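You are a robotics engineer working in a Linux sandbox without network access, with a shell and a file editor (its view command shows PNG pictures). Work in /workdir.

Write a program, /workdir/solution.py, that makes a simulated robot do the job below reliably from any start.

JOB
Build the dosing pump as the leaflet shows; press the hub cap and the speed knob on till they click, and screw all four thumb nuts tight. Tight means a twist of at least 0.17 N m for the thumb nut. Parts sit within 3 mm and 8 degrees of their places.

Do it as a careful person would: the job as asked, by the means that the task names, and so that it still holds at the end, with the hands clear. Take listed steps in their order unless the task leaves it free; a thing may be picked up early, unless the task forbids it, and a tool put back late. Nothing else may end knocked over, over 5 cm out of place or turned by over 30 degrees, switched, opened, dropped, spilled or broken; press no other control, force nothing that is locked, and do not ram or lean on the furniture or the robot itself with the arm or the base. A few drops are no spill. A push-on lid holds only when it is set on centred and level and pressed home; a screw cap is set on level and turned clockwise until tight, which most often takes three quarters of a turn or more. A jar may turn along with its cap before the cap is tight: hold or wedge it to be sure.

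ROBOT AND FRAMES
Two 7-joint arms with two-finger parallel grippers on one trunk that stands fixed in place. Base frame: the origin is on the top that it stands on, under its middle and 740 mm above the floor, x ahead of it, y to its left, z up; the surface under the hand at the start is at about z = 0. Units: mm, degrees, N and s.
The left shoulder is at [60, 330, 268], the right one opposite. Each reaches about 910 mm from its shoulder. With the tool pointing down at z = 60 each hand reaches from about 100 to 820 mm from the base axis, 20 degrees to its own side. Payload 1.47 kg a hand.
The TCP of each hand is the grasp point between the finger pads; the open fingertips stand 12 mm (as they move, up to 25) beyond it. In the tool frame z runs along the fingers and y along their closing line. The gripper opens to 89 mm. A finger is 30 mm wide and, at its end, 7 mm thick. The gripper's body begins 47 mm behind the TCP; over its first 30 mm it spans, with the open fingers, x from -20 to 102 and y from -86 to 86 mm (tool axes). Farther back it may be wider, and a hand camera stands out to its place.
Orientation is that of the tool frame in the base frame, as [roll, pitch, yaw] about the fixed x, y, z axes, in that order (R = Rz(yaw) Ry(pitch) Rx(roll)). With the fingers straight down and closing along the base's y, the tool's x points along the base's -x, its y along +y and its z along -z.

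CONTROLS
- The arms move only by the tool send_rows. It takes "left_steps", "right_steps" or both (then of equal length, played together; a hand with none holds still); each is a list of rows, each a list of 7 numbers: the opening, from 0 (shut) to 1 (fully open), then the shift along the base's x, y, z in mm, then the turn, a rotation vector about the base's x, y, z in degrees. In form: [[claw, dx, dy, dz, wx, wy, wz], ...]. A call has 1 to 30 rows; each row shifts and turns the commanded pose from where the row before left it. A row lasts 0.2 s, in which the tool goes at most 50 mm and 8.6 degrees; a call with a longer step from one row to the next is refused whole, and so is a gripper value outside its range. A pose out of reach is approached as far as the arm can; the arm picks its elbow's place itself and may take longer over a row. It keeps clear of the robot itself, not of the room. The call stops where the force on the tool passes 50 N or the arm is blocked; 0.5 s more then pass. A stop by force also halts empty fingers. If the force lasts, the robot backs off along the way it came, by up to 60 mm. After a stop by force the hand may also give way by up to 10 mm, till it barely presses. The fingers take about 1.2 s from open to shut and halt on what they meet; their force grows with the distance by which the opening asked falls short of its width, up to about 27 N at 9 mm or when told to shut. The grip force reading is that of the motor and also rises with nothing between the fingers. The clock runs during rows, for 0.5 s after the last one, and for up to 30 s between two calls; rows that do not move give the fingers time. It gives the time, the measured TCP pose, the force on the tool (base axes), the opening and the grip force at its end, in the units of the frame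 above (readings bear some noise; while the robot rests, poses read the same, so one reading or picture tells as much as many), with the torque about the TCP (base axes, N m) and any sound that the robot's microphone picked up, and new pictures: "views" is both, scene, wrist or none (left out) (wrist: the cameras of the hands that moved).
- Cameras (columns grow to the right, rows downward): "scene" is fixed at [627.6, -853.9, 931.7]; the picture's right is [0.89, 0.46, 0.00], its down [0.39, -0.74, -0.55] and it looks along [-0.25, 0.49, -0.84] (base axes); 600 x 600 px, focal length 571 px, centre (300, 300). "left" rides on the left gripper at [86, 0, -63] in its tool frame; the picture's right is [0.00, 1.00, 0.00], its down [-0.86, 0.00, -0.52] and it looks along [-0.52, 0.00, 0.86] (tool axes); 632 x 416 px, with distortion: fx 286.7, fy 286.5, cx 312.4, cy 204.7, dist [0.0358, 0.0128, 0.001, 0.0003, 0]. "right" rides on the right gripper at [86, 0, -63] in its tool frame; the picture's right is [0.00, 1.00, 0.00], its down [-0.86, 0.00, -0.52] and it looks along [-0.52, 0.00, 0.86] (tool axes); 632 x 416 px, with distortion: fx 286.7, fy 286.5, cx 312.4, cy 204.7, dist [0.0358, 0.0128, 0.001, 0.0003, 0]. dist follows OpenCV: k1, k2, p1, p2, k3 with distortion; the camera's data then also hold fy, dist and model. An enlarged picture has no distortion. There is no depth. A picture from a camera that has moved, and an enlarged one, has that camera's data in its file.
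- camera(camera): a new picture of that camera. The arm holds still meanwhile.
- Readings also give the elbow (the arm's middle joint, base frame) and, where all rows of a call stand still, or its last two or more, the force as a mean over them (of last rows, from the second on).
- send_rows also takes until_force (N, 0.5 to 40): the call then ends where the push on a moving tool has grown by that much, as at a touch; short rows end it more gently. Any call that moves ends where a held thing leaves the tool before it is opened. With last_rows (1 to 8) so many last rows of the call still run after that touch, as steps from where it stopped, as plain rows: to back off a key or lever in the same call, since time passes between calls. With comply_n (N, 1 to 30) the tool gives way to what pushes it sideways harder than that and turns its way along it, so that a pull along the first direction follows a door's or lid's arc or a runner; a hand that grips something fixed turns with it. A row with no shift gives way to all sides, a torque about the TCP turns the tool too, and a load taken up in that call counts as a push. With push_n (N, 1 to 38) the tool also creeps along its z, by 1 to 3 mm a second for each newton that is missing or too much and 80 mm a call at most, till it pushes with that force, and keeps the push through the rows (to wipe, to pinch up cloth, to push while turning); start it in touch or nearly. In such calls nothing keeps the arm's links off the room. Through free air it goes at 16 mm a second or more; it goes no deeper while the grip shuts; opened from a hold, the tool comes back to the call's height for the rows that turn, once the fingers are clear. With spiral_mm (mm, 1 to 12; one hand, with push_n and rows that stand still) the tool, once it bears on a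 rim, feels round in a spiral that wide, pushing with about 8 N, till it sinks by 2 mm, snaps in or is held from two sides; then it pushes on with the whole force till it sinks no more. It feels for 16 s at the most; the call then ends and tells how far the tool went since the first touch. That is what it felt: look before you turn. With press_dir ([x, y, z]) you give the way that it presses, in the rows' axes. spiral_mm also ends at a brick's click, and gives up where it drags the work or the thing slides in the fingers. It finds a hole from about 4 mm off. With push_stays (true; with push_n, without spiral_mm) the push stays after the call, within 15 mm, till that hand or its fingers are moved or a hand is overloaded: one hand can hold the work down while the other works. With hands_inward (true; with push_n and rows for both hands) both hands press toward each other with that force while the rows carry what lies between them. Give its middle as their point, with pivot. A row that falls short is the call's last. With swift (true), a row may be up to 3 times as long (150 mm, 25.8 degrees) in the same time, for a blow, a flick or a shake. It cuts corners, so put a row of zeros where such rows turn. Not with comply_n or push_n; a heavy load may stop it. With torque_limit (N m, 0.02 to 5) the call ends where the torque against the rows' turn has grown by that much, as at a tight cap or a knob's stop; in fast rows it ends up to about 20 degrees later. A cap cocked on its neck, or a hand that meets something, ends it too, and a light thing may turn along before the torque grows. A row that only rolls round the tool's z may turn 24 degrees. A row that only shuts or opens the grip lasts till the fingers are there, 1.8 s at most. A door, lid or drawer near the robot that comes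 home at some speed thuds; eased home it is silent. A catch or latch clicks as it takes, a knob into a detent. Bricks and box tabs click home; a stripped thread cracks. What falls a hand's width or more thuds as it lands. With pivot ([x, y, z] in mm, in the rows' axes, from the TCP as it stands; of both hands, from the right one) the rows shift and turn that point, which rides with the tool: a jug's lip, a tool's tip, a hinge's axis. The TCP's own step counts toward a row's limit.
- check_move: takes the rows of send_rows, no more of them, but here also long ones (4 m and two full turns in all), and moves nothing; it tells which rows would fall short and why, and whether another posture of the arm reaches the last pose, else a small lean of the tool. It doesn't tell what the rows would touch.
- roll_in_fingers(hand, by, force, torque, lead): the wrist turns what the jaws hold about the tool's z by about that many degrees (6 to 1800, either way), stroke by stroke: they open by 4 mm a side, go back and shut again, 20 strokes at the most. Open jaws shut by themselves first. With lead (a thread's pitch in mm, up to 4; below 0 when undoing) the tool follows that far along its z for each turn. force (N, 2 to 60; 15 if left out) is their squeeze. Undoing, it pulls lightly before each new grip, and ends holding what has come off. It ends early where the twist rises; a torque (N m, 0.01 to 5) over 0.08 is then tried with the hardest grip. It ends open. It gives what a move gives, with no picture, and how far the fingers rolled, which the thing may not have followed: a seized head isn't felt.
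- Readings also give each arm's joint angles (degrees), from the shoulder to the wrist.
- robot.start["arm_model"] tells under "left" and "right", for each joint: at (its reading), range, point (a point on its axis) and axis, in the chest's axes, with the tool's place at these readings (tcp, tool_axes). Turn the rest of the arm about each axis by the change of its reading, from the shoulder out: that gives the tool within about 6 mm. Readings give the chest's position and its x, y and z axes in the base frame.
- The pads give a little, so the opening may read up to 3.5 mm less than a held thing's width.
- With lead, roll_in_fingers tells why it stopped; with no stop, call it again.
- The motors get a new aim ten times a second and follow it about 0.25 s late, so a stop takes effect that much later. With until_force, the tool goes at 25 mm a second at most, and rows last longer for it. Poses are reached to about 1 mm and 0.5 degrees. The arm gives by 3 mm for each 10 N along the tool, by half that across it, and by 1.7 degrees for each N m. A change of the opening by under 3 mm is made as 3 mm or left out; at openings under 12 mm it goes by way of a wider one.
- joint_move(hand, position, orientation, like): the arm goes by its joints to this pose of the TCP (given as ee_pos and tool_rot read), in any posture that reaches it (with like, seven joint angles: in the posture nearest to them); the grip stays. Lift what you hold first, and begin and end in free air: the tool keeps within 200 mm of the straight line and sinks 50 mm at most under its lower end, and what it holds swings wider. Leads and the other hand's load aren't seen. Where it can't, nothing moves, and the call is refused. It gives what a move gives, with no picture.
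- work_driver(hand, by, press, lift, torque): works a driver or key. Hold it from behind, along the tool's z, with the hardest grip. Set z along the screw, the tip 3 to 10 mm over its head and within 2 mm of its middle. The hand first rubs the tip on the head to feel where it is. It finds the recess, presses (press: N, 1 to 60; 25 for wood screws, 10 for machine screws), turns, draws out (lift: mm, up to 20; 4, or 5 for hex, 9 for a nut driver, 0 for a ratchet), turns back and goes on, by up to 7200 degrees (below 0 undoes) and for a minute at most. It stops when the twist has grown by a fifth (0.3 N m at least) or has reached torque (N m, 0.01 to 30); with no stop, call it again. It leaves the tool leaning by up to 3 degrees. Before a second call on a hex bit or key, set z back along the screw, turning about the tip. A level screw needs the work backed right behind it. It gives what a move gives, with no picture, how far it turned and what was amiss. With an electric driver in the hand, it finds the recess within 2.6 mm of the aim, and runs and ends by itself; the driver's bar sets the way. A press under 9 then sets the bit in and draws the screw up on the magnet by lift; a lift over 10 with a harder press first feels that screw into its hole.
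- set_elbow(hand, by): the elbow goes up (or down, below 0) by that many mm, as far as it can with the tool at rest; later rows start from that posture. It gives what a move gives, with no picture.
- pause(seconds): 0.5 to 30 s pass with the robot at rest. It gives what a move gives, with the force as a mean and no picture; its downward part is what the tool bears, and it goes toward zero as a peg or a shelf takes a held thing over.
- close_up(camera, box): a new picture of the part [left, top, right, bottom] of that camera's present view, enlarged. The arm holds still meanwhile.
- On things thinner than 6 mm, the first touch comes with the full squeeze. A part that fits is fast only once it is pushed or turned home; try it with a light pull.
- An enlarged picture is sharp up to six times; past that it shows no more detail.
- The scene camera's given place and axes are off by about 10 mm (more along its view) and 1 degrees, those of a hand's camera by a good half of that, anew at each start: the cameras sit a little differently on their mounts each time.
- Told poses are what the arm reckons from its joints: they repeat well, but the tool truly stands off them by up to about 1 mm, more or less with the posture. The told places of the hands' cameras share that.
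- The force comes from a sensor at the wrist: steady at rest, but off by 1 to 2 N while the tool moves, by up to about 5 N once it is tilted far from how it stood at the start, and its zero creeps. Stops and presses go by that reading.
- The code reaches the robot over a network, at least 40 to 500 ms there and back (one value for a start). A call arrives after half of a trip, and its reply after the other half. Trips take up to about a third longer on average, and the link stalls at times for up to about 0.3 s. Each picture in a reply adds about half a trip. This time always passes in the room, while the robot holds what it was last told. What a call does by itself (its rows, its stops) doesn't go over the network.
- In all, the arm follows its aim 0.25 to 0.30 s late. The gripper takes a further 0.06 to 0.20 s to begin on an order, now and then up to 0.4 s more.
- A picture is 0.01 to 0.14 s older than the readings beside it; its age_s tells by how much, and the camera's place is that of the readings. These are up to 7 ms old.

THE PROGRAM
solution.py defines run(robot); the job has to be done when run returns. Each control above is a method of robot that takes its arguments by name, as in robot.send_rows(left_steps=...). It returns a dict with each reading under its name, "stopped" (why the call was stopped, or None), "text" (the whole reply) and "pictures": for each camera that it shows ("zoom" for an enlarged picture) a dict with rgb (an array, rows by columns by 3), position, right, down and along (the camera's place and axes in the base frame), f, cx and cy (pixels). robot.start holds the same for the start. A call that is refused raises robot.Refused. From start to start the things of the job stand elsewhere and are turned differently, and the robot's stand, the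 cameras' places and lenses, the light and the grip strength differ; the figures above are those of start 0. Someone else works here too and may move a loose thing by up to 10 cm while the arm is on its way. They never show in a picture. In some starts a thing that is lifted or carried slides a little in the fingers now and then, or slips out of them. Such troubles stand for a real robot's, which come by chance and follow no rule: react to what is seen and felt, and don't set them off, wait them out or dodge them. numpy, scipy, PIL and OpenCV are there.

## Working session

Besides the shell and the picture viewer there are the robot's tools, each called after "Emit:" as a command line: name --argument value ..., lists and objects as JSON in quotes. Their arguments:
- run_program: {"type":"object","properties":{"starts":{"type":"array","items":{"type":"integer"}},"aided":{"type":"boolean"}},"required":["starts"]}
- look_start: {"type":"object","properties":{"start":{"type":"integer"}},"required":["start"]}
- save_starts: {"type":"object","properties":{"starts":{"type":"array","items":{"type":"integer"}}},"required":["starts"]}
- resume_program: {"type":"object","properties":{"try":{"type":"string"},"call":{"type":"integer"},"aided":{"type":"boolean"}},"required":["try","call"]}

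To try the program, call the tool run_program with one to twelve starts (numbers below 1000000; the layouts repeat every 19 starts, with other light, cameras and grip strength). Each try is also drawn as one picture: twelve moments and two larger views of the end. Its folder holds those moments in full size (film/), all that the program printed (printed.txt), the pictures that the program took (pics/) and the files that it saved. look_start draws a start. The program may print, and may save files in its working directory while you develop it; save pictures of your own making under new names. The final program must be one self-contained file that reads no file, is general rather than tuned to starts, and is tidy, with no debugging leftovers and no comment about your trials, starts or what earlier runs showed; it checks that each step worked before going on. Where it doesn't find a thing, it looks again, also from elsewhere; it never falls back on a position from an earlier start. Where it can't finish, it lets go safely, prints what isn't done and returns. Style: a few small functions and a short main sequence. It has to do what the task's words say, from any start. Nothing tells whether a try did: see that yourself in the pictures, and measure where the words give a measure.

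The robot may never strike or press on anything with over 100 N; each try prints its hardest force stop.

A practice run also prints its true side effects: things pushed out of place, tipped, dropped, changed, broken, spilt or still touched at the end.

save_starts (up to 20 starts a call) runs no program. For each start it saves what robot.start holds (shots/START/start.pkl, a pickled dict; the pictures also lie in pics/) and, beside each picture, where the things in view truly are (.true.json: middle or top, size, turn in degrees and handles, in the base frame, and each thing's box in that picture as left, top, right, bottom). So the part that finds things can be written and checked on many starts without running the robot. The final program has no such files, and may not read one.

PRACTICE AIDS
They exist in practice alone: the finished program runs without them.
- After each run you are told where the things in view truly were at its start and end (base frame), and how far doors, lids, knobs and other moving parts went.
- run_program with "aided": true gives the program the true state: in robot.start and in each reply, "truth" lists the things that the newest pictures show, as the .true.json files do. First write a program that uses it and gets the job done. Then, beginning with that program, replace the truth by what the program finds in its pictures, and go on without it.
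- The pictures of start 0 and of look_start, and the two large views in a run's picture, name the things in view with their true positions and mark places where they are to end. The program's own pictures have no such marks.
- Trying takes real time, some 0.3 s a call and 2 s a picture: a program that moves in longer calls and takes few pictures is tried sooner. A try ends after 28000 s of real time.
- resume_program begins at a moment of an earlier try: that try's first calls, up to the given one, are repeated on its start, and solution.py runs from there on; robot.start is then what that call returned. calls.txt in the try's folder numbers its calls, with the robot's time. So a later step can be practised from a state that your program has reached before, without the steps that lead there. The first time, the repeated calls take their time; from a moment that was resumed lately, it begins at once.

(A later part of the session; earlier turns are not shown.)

View /workdir/w/leaf0.png

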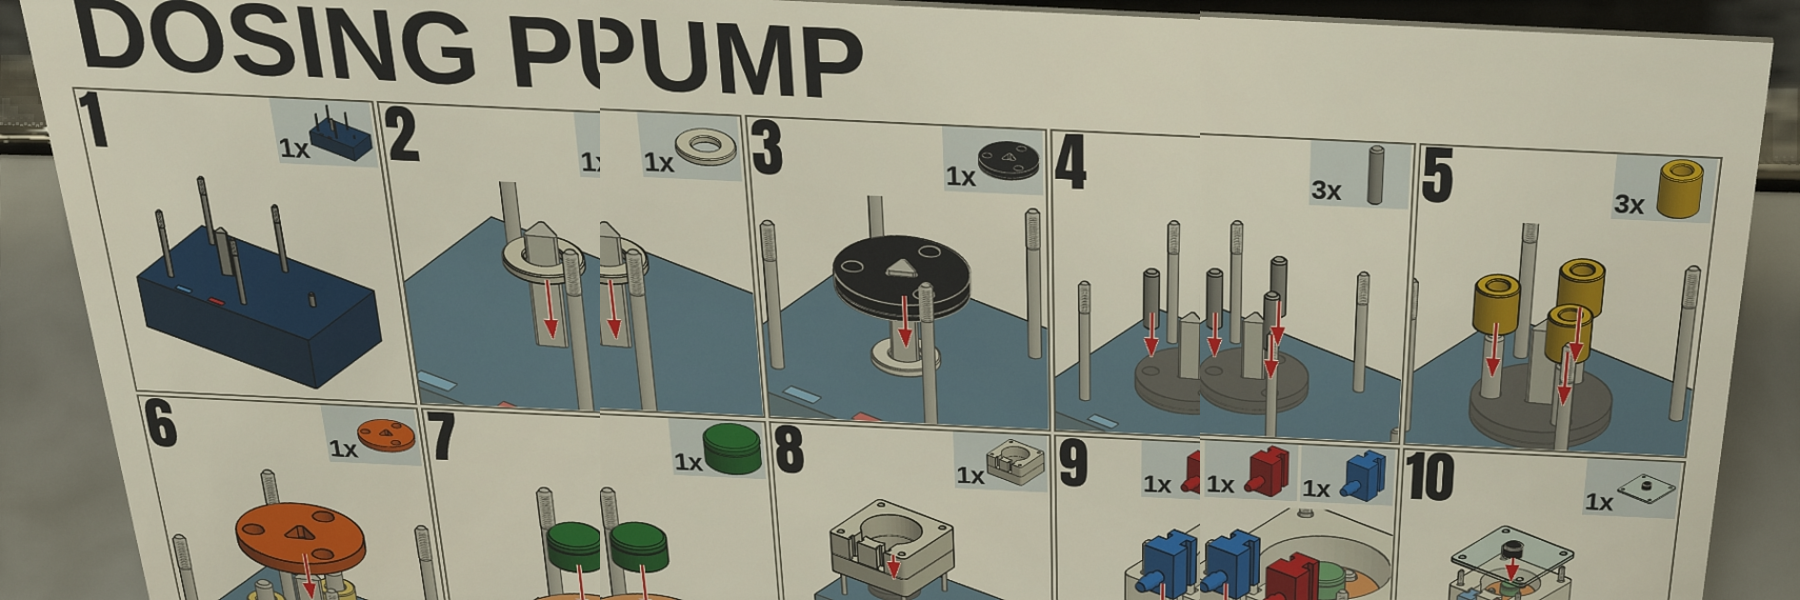

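View /workdir/w/leaf1.png

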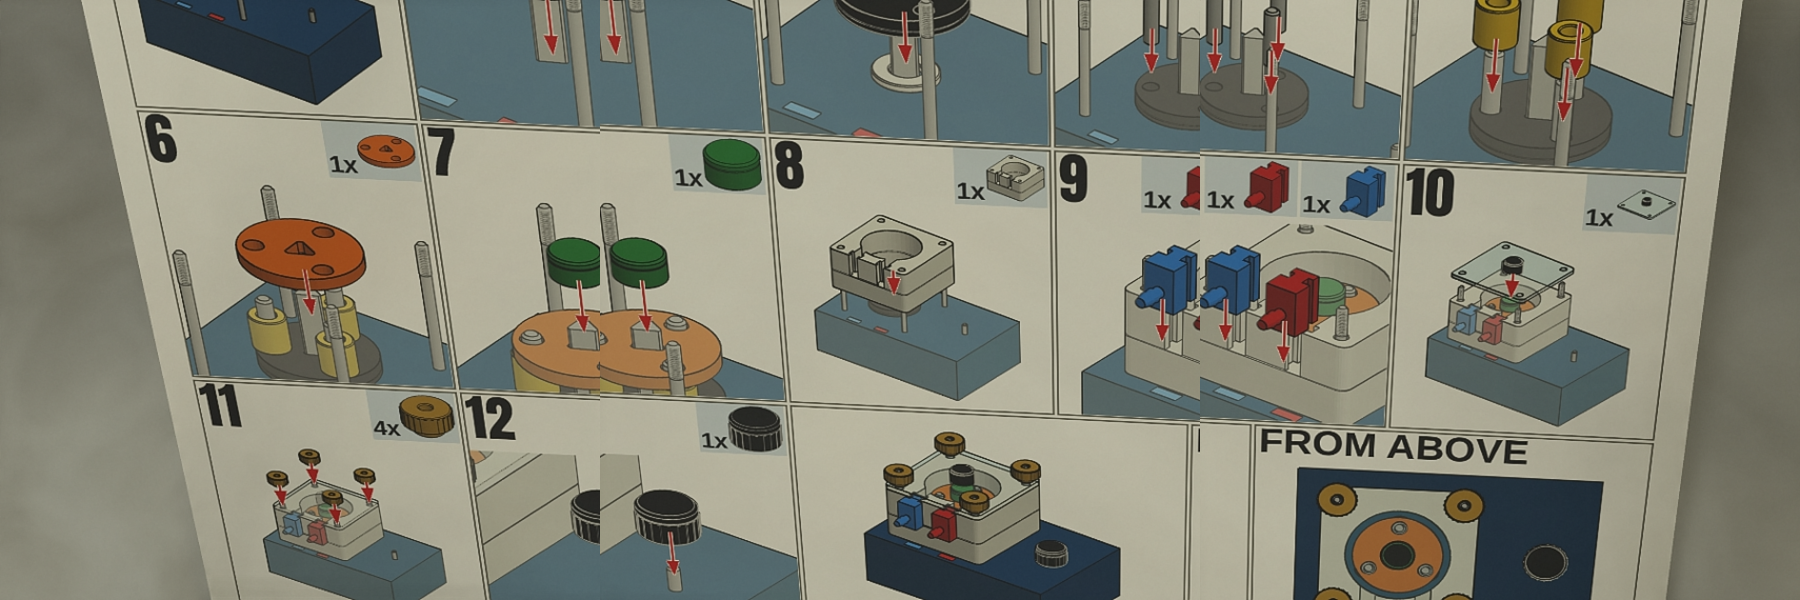

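View /workdir/w/leaf2.png

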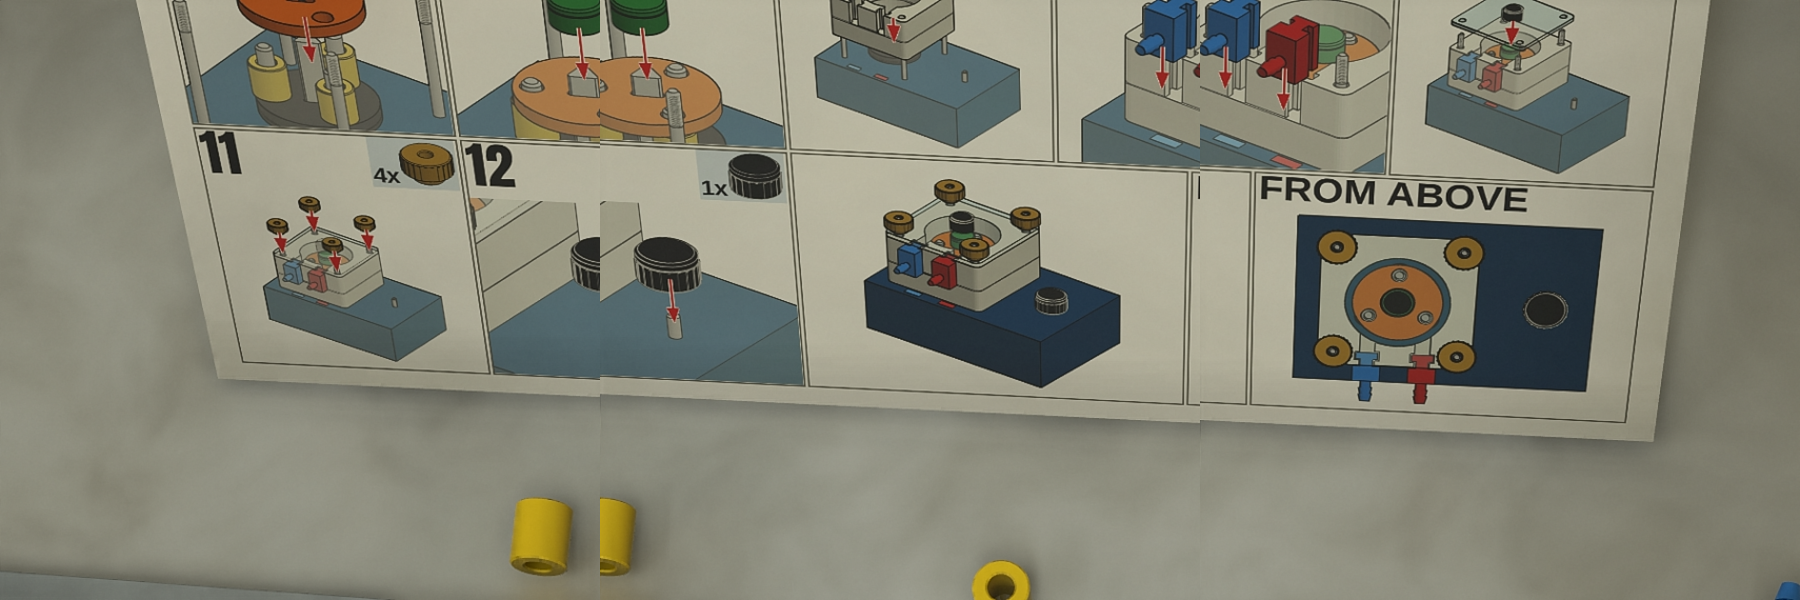

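```bash
cd /workdir; cat > w/lib.py <<'E'
import numpy as np, time, pickle
from scipy.spatial.transform import Rotation as Rot
R0=np.array([[-1.,0,0],[0,1,0],[0,0,-1]])
CAM_P=np.array([86.,0,-63])
def rz(a): return Rot.from_euler('z',a,degrees=True).as_matrix()
def ry(a): return Rot.from_euler('y',a,degrees=True).as_matrix()
def toolR(yaw,tilt=0): return rz(yaw)@ry(tilt)@R0
class Arm:
    def __init__(s,robot,side='right'):
        s.r=robot; s.side=side; s.read(robot.start); s.cp=s.p.copy(); s.grip=1.0
        h=np.degrees(np.arctan2(s.p[1]+330,s.p[0]-60))
        y=np.degrees(np.arctan2(s.R[0,1]*-1,s.R[1,1]))
        s.yaw=h+(y-h)%360 if side=='right' else y
        s.tilt=0; s.cR=s.R.copy(); s.log=[]
    def read(s,r):
        s.last=r
        s.p=np.array(r[s.side+'_ee_pos'],float); s.R=Rot.from_euler('xyz',r[s.side+'_tool_rot'],degrees=True).as_matrix()
        s.F=np.array(r[s.side+'_ft_force']); s.w=r[s.side+'_width']; s.q=np.array(r[s.side+'_joint angles'])
    def rows(s,rows,**k):
        r=s.r.send_rows(**{s.side+'_steps':[[float(a) for a in x] for x in rows]},**k); s.read(r); return r
    def go(s,p=None,yaw=None,tilt=None,grip=None,step=45,**k):
        p=s.cp if p is None else np.array(p,float); yaw=s.yaw if yaw is None else yaw; tilt=s.tilt if tilt is None else tilt
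        if grip is not None: s.grip=grip
        n=int(max(1,np.ceil(np.linalg.norm(p-s.cp)/step),np.ceil(np.hypot(yaw-s.yaw,tilt-s.tilt)/8)))
        rows=[];Rp=s.cR
        for i in range(1,n+1):
            R=toolR(s.yaw+(yaw-s.yaw)*i/n,s.tilt+(tilt-s.tilt)*i/n)
            rows.append([s.grip,*((p-s.cp)/n),*Rot.from_matrix(R@Rp.T).as_rotvec(degrees=True)]);Rp=R
        t=time.time()
        for i in range(0,n,30):
            r=s.rows(rows[i:i+30],**k)
            if r['stopped']: break
        s.cp=p.copy();s.cR=Rp;s.yaw=yaw;s.tilt=tilt
        print('go',np.round(p,1),yaw,tilt,'n',n,'err',np.round(s.p-p,1),np.round(Rot.from_matrix(s.R@Rp.T).as_rotvec(degrees=True),1),'F',s.F,'w',s.w,'q',s.q,'rt %.1f'%(time.time()-t),'t',r['time'],r['stopped'] or '')
        if r['stopped']: s.cp=s.p.copy(); s.cR=s.R.copy()
        return r
    def cam(s):
        t=time.time(); r=s.r.camera(camera=s.side); pic=r['pictures'][s.side]; s.pic=pic
        s.log.append(dict(pic=pic,p=s.p,R=s.R,w=s.w,truth=r.get('truth'),kind='cam')); print('cam rt %.1f'%(time.time()-t)); return pic
    def zoom(s,box):
        t=time.time(); r=s.r.close_up(camera=s.side,box=[int(b) for b in box]); pic=r['pictures']['zoom']
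        s.log.append(dict(pic=pic,p=s.p,R=s.R,w=s.w,truth=r.get('truth'),kind='zoom',box=box)); print('zoom',box,pic['rgb'].shape,pic['f'],pic['cx'],pic['cy'],'rt %.1f'%(time.time()-t),r['text']); return pic
    def proj(s,X):
        d=s.R.T@(np.array(X,float)-s.p)-CAM_P
        c=np.array([d[1],-.856*d[0]-.517*d[2],-.517*d[0]+.856*d[2]])
        return np.array([312.4+286.7*c[0]/c[2],204.7+286.7*c[1]/c[2]]),c[2]
    def zoom_at(s,X,rad):
        (u,v),d=s.proj(X); h=max(286.7*rad/d,35)
        return s.zoom([max(0,u-h),max(0,v-h),min(632,u+h),min(416,v+h)])
    def view(s,X,yaw,tilt,dist,**k):
        R=toolR(yaw,tilt); al=R@np.array([-.517,0,.856])
        return s.go(np.array(X)-dist*al-R@CAM_P,yaw,tilt,**k)
    def save(s): pickle.dump(s.log,open('log.pkl','wb'))
def heading(p): return float(np.degrees(np.arctan2(p[1]+330,p[0]-60)))
E
cat > solution.py <<'E'
import sys; sys.path.insert(0,'/workdir/w')
from lib import *
def run(robot):
    a=Arm(robot)
    T={}
    for t in robot.start['truth']: T.setdefault(t['name'],[]).append(np.array(t['centre']))
    a.go([380,-400,330],yaw=135)
    M=T['pump motor'][0]; M[2]=80
    a.view(M,121,31,300); a.cam(); a.zoom_at(M,115)
    sh=M+rz(-59)@np.array([-30,0,20])
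    a.zoom_at(sh,60); a.zoom_at(sh,20)
    a.view(M,121,0,300); a.cam(); a.zoom_at(M,115)
    a.view(M,211,0,300); a.cam(); a.zoom_at(M,115)
    a.view(M,31,0,300); a.cam(); a.zoom_at(M,115)
    a.go(a.cp+[0,0,50],yaw=90)
    for n,rad,d in [('track housing',80,220),('speed knob',25,200),('inlet fitting',30,180),('pump cover',80,220),('outlet fitting',30,180),('thumb nut',25,180)]:
        X=T[n][0]
        a.view(X,90,31,d); a.zoom_at(X,rad)
        a.view(X,90,0,d); a.zoom_at(X,rad)
    a.go([380,-400,300],yaw=135)
    a.go([250,-100,200],yaw=135)
    X=np.array([250,-40,20])
    a.view(X,135,31,220); a.cam()
    for n,rad in [('thrust washer',25),('keeper disc',38),('drive disc',38),('roller pin',25),('roller',25)]: a.zoom_at(T[n][0],rad)
    a.view(X,135,0,220); a.cam()
    for n,rad in [('thrust washer',25),('keeper disc',38),('drive disc',38),('roller pin',25),('roller',25)]: a.zoom_at(T[n][0],rad)
    print(a.last['text'])
    a.save()
E
```

```text
(no output)
```

Emit:
run_program --starts '[0]' --aided true

```text
start 0: the program ran to its end; ended at 70 s after 56 calls; force stops 0; side effects: none; picture: runs/003_start0/film.png
truly, at the start (base frame, mm): pump motor middle [307.0, -331.0, 69.0], turned -59.0 degrees; thrust washer middle [318.0, -79.0, 22.0], turned -48.0 degrees; drive disc middle [221.0, 29.0, 25.0], turned -48.0 degrees; roller pin middle [169.0, -18.0, 22.0], turned -48.0 degrees; roller middle [297.0, 39.0, 10.0], turned -30.0 degrees; roller pin middle [202.0, -55.0, 22.0], turned -48.0 degrees; roller middle [409.0, -272.0, 10.0], turned 71.0 degrees; roller pin middle [235.0, -92.0, 22.0], turned -48.0 degrees; roller middle [417.0, -180.0, 10.0], turned -148.0 degrees; keeper disc middle [271.0, -27.0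, 24.0], turned -48.0 degrees; track housing middle [534.0, -311.0, 28.0], turned -115.0 degrees; inlet fitting middle [509.0, -541.0, 15.0], turned -129.0 degrees; outlet fitting middle [733.0, -569.0, 15.0], turned 27.0 degrees; pump cover middle [666.0, -399.0, 30.0], turned -41.0 degrees; speed knob middle [456.0, -390.0, 9.0], turned 128.0 degrees; thumb nut middle [783.0, -539.0, 8.0], turned -49.0 degrees
truly, at the end (base frame, mm): pump motor middle [307.0, -331.0, 69.0], turned -59.0 degrees; thrust washer middle [318.0, -79.0, 22.0], turned -48.0 degrees; drive disc middle [221.0, 29.0, 25.0], turned -48.0 degrees; roller pin middle [169.0, -18.0, 22.0], turned -48.0 degrees; roller middle [297.0, 39.0, 10.0], turned -30.0 degrees; roller pin middle [202.0, -55.0, 22.0], turned -48.0 degrees; roller middle [409.0, -272.0, 10.0], turned 71.0 degrees; roller pin middle [235.0, -92.0, 22.0], turned -48.0 degrees; roller middle [417.0, -180.0, 10.0], turned -148.0 degrees; keeper disc middle [271.0, -27.0, 24.0], turned -48.0 degrees; track housing middle [534.0, -311.0, 28.0], turned -115.0 degrees; inlet fitting middle [509.0, -541.0, 15.0], turned -129.0 degrees; outlet fitting middle [733.0, -569.0, 15.0], turned 27.0 degrees; pump cover middle [666.0, -399.0, 30.0], turned -41.0 degrees; hub cap middle [145.0, -267.0, 7.0], turned 65.0 degrees; speed knob middle [456.0, -390.0, 9.0], turned 128.0 degrees
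t 0.6 3.87 times; it has an f, cx and cy of its own
zoom [np.float64(374.91728880118524), np.float64(303.7136594592782), np.float64(447.33420159046796), np.float64(376.1305722485609)] (415, 632, 3) 1663.1 -244.4 -562.0 rt 0.6 5.80 times; it has an f, cx and cy of its own
zoom [np.float64(199.91322443894634), np.float64(235.68812379309276), np.float64(269.9132244389464), np.float64(305.68812379309276)] (415, 632, 3) 1707.0 779.8 -179.0 rt 0.6 5.95 times; it has an f, cx and cy of its own
go [269.6 -59.6 145.3] 135 0 n 4 err [-3.  40.7 -8.6] [-19.1 -19.5   0.4] F [ 1.   0.3 -0.1] w 88.8 q [ 79.4  -2.5  -9.7 136.7 -29.1  60.9 132.1] rt 1.0 t 67.3 
cam rt 0.6
zoom [np.float64(287.3236445454475), np.float64(107.22385678394716), np.float64(357.3236445454475), np.float64(177.22385678394716)] (415, 632, 3) 1707.0 259.0 580.0 rt 0.6 5.95 times; it has an f, cx and cy of its own
zoom [np.float64(264.72837046412457), np.float64(186.59020536242753), np.float64(368.36715410964524), np.float64(290.22898900794826)] (415, 632, 3) 1146.8 301.5 74.7 rt 0.7 4.00 times; it has an f, cx and cy of its own
zoom [np.float64(259.0816953636321), np.float64(287.03579477732757), np.float64(360.77492636496027), np.float64(388.72902577865574)] (415, 632, 3) 1211.1 328.0 -346.2 rt 0.5 4.22 times; it has an f, cx and cy of its own
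zoom [np.float64(367.2850654767816), np.float64(306.21066764959266), np.float64(437.2850654767816), np.float64(376.21066764959266)] (415, 632, 3) 1736.8 -218.9 -605.8 rt 0.5 6.06 times; it has an f, cx and cy of its own
zoom [np.float64(198.5753009382313), np.float64(234.87230336924011), np.float64(268.5753009382313), np.float64(304.8723033692401)] (415, 632, 3) 1709.0 786.1 -173.5 rt 0.6 5.96 times; it has an f, cx and cy of its own
time: 67.3
left_ee_pos: [463.4, -3.4, 303.7]
left_tool_rot: [-180.0, 0.1, -179.9]
left_ft_force: [0.1, 0.0, -0.1]
left_wrist_torque: [0.01, 0.02, 0.0]
left_width: 88.8
left_grasp_force: 0.0
left_joint angles: [29.7, 8.8, 10.9, 94.0, -1.7, 77.3, -139.1]
left_elbow: [137.9, 274.1, 550.1]
right_ee_pos: [266.6, -18.9, 136.7]
right_tool_rot: [-179.8, -27.3, -44.6]
right_ft_force: [1.0, 0.3, -0.1]
right_wrist_torque: [-0.03, 0.15, -0.06]
right_width: 88.8
right_grasp_force: 0.0
right_joint angles: [79.4, -2.5, -9.7, 136.7, -29.1, 60.9, 132.1]
right_elbow: [75.9, -293.0, 563.0]
right joints allow a turn about the tool's z of: [40.0, -300.0]
chest position: [-0.0, 0.1, 267.9]
chest axes: [[1.0, 0.0, 0.0], [0.0, 1.0, 0.0], [0.0, 0.0, 1.0]]
```

```bash
cd /workdir; grep -v '^zoom\|^cam' runs/003_start0/printed.txt | head -30; ls runs/003_start0/pics/*.png | xargs -n1 basename | tr '\n' ' '; cat > w/mont.py <<'E'
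import sys,cv2,numpy as np,glob
def mont(files,out,cols=3,scale=1.0,label=True):
    ims=[]
    for f in files:
        im=cv2.imread(f) if isinstance(f,str) else f
        ims.append((f if isinstance(f,str) else '',im))
    H=max(i.shape[0] for _,i in ims);W=max(i.shape[1] for _,i in ims)
    rows=(len(ims)+cols-1)//cols
    M=np.zeros((rows*H,cols*W,3),np.uint8)
    for k,(f,im) in enumerate(ims):
        y,x=k//cols*H,k%cols*W
        M[y:y+im.shape[0],x:x+im.shape[1]]=im
        if label and f: cv2.putText(M,f.split('/')[-1][:-4],(x+3,y+14),0,.5,(255,0,255),1)
    if scale!=1: M=cv2.resize(M,None,fx=scale,fy=scale,interpolation=cv2.INTER_AREA)
    cv2.imwrite(out,M)
if __name__=='__main__':
    mont(sys.argv[4:],sys.argv[1],int(sys.argv[2]),float(sys.argv[3]))
E
F=($(ls runs/003_start0/pics/*.png | tail -n +4)); python3 w/mont.py w/m1.png 3 1 ${F[@]:0:9}; python3 w/mont.py w/m2.png 3 1 ${F[@]:10:12};python3 w/mont.py w/m3.png 3 1 ${F[@]:22:12}
```

```text
go [ 380. -400.  330.] 135 0 n 17 err [ 0.5 -0.6  0. ] [-0.2  0.1 -0. ] F [-0.1 -0.2 -0.1] w 88.8 q [-26.8 -30.   11.  127.5   5.3  82.1  27.1] rt 1.6 t 4.2 
go [ 286.1 -296.2  281.7] 121 31 n 5 err [-0.4 -0.8 -0.2] [-0.2 -0.3  0. ] F [ 0.7 -0.1 -0.1] w 88.8 q [-16.5 -75.2  37.  156.4   9.4  77.1  58.5] rt 0.8 t 6.0 
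go [ 342.6 -390.2  273.8] 121 0 n 4 err [ 0.7 -1.2  0. ] [0.1 0.3 0.2] F [ 0.  -0.1  0.3] w 88.8 q [-28.9 -38.5  12.9 141.9   8.3  76.3  38. ] rt 0.7 t 9.6 
go [ 366.2 -295.4  273.8] 211 0 n 12 err [ 0.3 -0.5  0. ] [-0.1 -0.2 -0.1] F [-0.1 -0.2 -0.1] w 88.8 q [ -2.6 -34.    7.3 139.8   4.1  73.9 -28.6] rt 1.4 t 13.8 
go [ 247.8 -366.6  273.8] 31 0 n 23 err [-1.1 -0.4 -0.5] [-0.1 -0.2 -0.3] F [ 0.  -0.1  0. ] w 88.8 q [-54.1 -69.6  23.9 151.8  22.5  95.4 106.4] rt 2.3 t 20.2 
go [ 247.8 -366.6  323.8] 90 0 n 8 err [-0.8 -0.8 -0.4] [-0.  -0.1 -0.2] F [-0.1  0.3 -0.2] w 88.8 q [-34.3 -60.1  11.8 143.5  10.3  95.9  62.9] rt 1.0 t 23.6 
go [ 534.  -270.2  149.7] 90 31 n 8 err [-0.7 -0.6 -0.9] [ 0.   0.1 -0.1] F [ 0.  -0.1 -0.1] w 88.8 q [-98.6 -33.2 110.4 116.4   0.9  58.7 102.6] rt 1.0 t 26.1 
go [ 534.  -338.7  153.3] 90 0 n 4 err [-0.4 -0.9 -0.9] [ 0.1 -0.   0. ] F [-0.2 -0.6  0.1] w 88.8 q [-117.6  -14.2  113.7  122.5   16.5   52.9   76.6] rt 0.7 t 28.2 
go [ 456.  -349.2  110.7] 90 31 n 4 err [-1.1 -1.  -0.8] [-0.3  0.   0. ] F [ 0.5 -0.4 -0.1] w 88.8 q [-83.9 -20.8  94.2 140.1 -14.4  44.8 110.3] rt 0.7 t 30.4 
go [ 456.  -407.4  117.2] 90 0 n 4 err [-0.5 -1.3 -1.3] [ 0.2 -0.3  0.1] F [-0.1 -0.4  0. ] w 88.8 q [-68.9  -5.2  57.5 140.4   6.8  42.4  73.4] rt 0.7 t 32.5 
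go [ 509.  -500.1   96.7] 90 31 n 4 err [ 0.3 -1.1 -1. ] [-0.  -0.1 -0.1] F [0.6 0.2 0.1] w 88.8 q [-55.5  17.9  47.3 127.6 -60.   52.5 123.6] rt 0.7 t 34.7 
go [ 509.  -548.1  106.1] 90 0 n 4 err [-0.8 -0.8 -0.8] [-0.  -0.2 -0.2] F [-0.3 -0.5  0. ] w 88.8 q [-78.6  25.2  56.1 119.  -27.5  49.6  83.6] rt 0.7 t 36.9 
go [ 666.  -358.2  151.7] 90 31 n 6 err [-0.4 -2.  -2.1] [-0.1  0.  -0.4] F [ 0.4 -0.6 -0.3] w 88.8 q [-21.3  41.   41.3  84.4 -56.7  81.  123.7] rt 0.9 t 39.4 
go [ 666.  -426.7  155.3] 90 0 n 4 err [-0.2 -1.6 -1.5] [-0.1  0.   0. ] F [0. 0. 0.] w 88.8 q [-46.2  43.5  52.5  84.2 -35.6  70.  100.9] rt 0.8 t 41.7 
go [ 733.  -528.1   96.7] 90 31 n 4 err [-0.7 -1.2 -1. ] [-0.  -0.3 -0.1] F [ 0.7 -0.3  0.1] w 88.8 q [-25.4  56.9  32.4  63.7 -61.6  73.3 107.6] rt 0.8 t 44.0 
go [ 733.  -576.1  106.1] 90 0 n 4 err [-0.3 -1.1 -1.8] [0. 0. 0.] F [-0.3 -0.5 -0.2] w 88.8 q [-31.1  71.5  42.   31.1 -39.6  84.6  79.3] rt 0.7 t 46.2 
go [ 783.  -498.1   89.7] 90 31 n 4 err [-0.5  0.1 -1.8] [-0.1 -0.1  0.3] F [ 0.5 -0.6 -0.2] w 88.8 q [ -7.6  79.2  24.5  19.9 -55.6  83.9  94.2] rt 0.8 t 48.6 
go [ 783.  -546.1   99.1] 90 0 n 4 err [ -2.5  41.3 -10. ] [-27.1  -0.    0.2] F [ 0.6 -0.4 -0.2] w 88.8 q [ -9.8  77.9  25.6  21.3 -52.6  83.2  92.5] rt 0.9 t 51.1 
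go [ 380. -400.  300.] 135 0 n 11 err [-3.5 41.  -9.3] [-19.3 -19.3   0.4] F [ 0.5  0.6 -0.4] w 88.8 q [-27.6 -55.4  27.8 153.2   7.2  56.6  35.4] rt 1.6 t 55.2 
go [ 250. -100.  200.] 135 0 n 8 err [-2.4 41.2 -9. ] [-19.3 -19.2   0.3] F [1.  0.2 0. ] w 88.8 q [-12.  -63.3  70.5 140.3  31.7  73.2  76.4] rt 0.9 t 57.7 
go [221.2 -11.2 141.7] 135 31 n 4 err [-2.6 40.6 -7.5] [-19.1 -18.9   0.3] F [ 1.3  0.4 -0.3] w 88.8 q [ 92.4  23.3  -3.8 113.4 -36.7  90.2 149.1] rt 1.8 t 62.1 
go [269.6 -59.6 145.3] 135 0 n 4 err [-3.  40.7 -8.6] [-19.1 -19.5   0.4] F [ 1.   0.3 -0.1] w 88.8 q [ 79.4  -2.5  -9.7 136.7 -29.1  60.9 132.1] rt 1.0 t 67.3 
time: 67.3
left_ee_pos: [463.4, -3.4, 303.7]
left_tool_rot: [-180.0, 0.1, -179.9]
left_ft_force: [0.1, 0.0, -0.1]
left_wrist_torque: [0.01, 0.02, 0.0]
left_width: 88.8
left_grasp_force: 0.0
left_joint angles: [29.7, 8.8, 10.9, 94.0, -1.7, 77.3, -139.1]
000_left.png 000_right.png 000_scene.png 004_right.png 005_zoom.png 006_zoom.png 007_zoom.png 009_right.png 010_zoom.png 013_right.png 014_zoom.png 017_right.png 018_zoom.png 022_zoom.png 024_zoom.png 026_zoom.png 029_zoom.png 031_zoom.png 033_zoom.png 036_zoom.png 038_zoom.png 040_zoom.png 043_zoom.png 045_zoom.png 047_zoom.png 053_right.png 054_zoom.png 056_zoom.png 057_zoom.png 058_zoom.png 059_zoom.png 061_right.png 062_zoom.png 064_zoom.png 065_zoom.png 066_zoom.png 067_zoom.png 
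```

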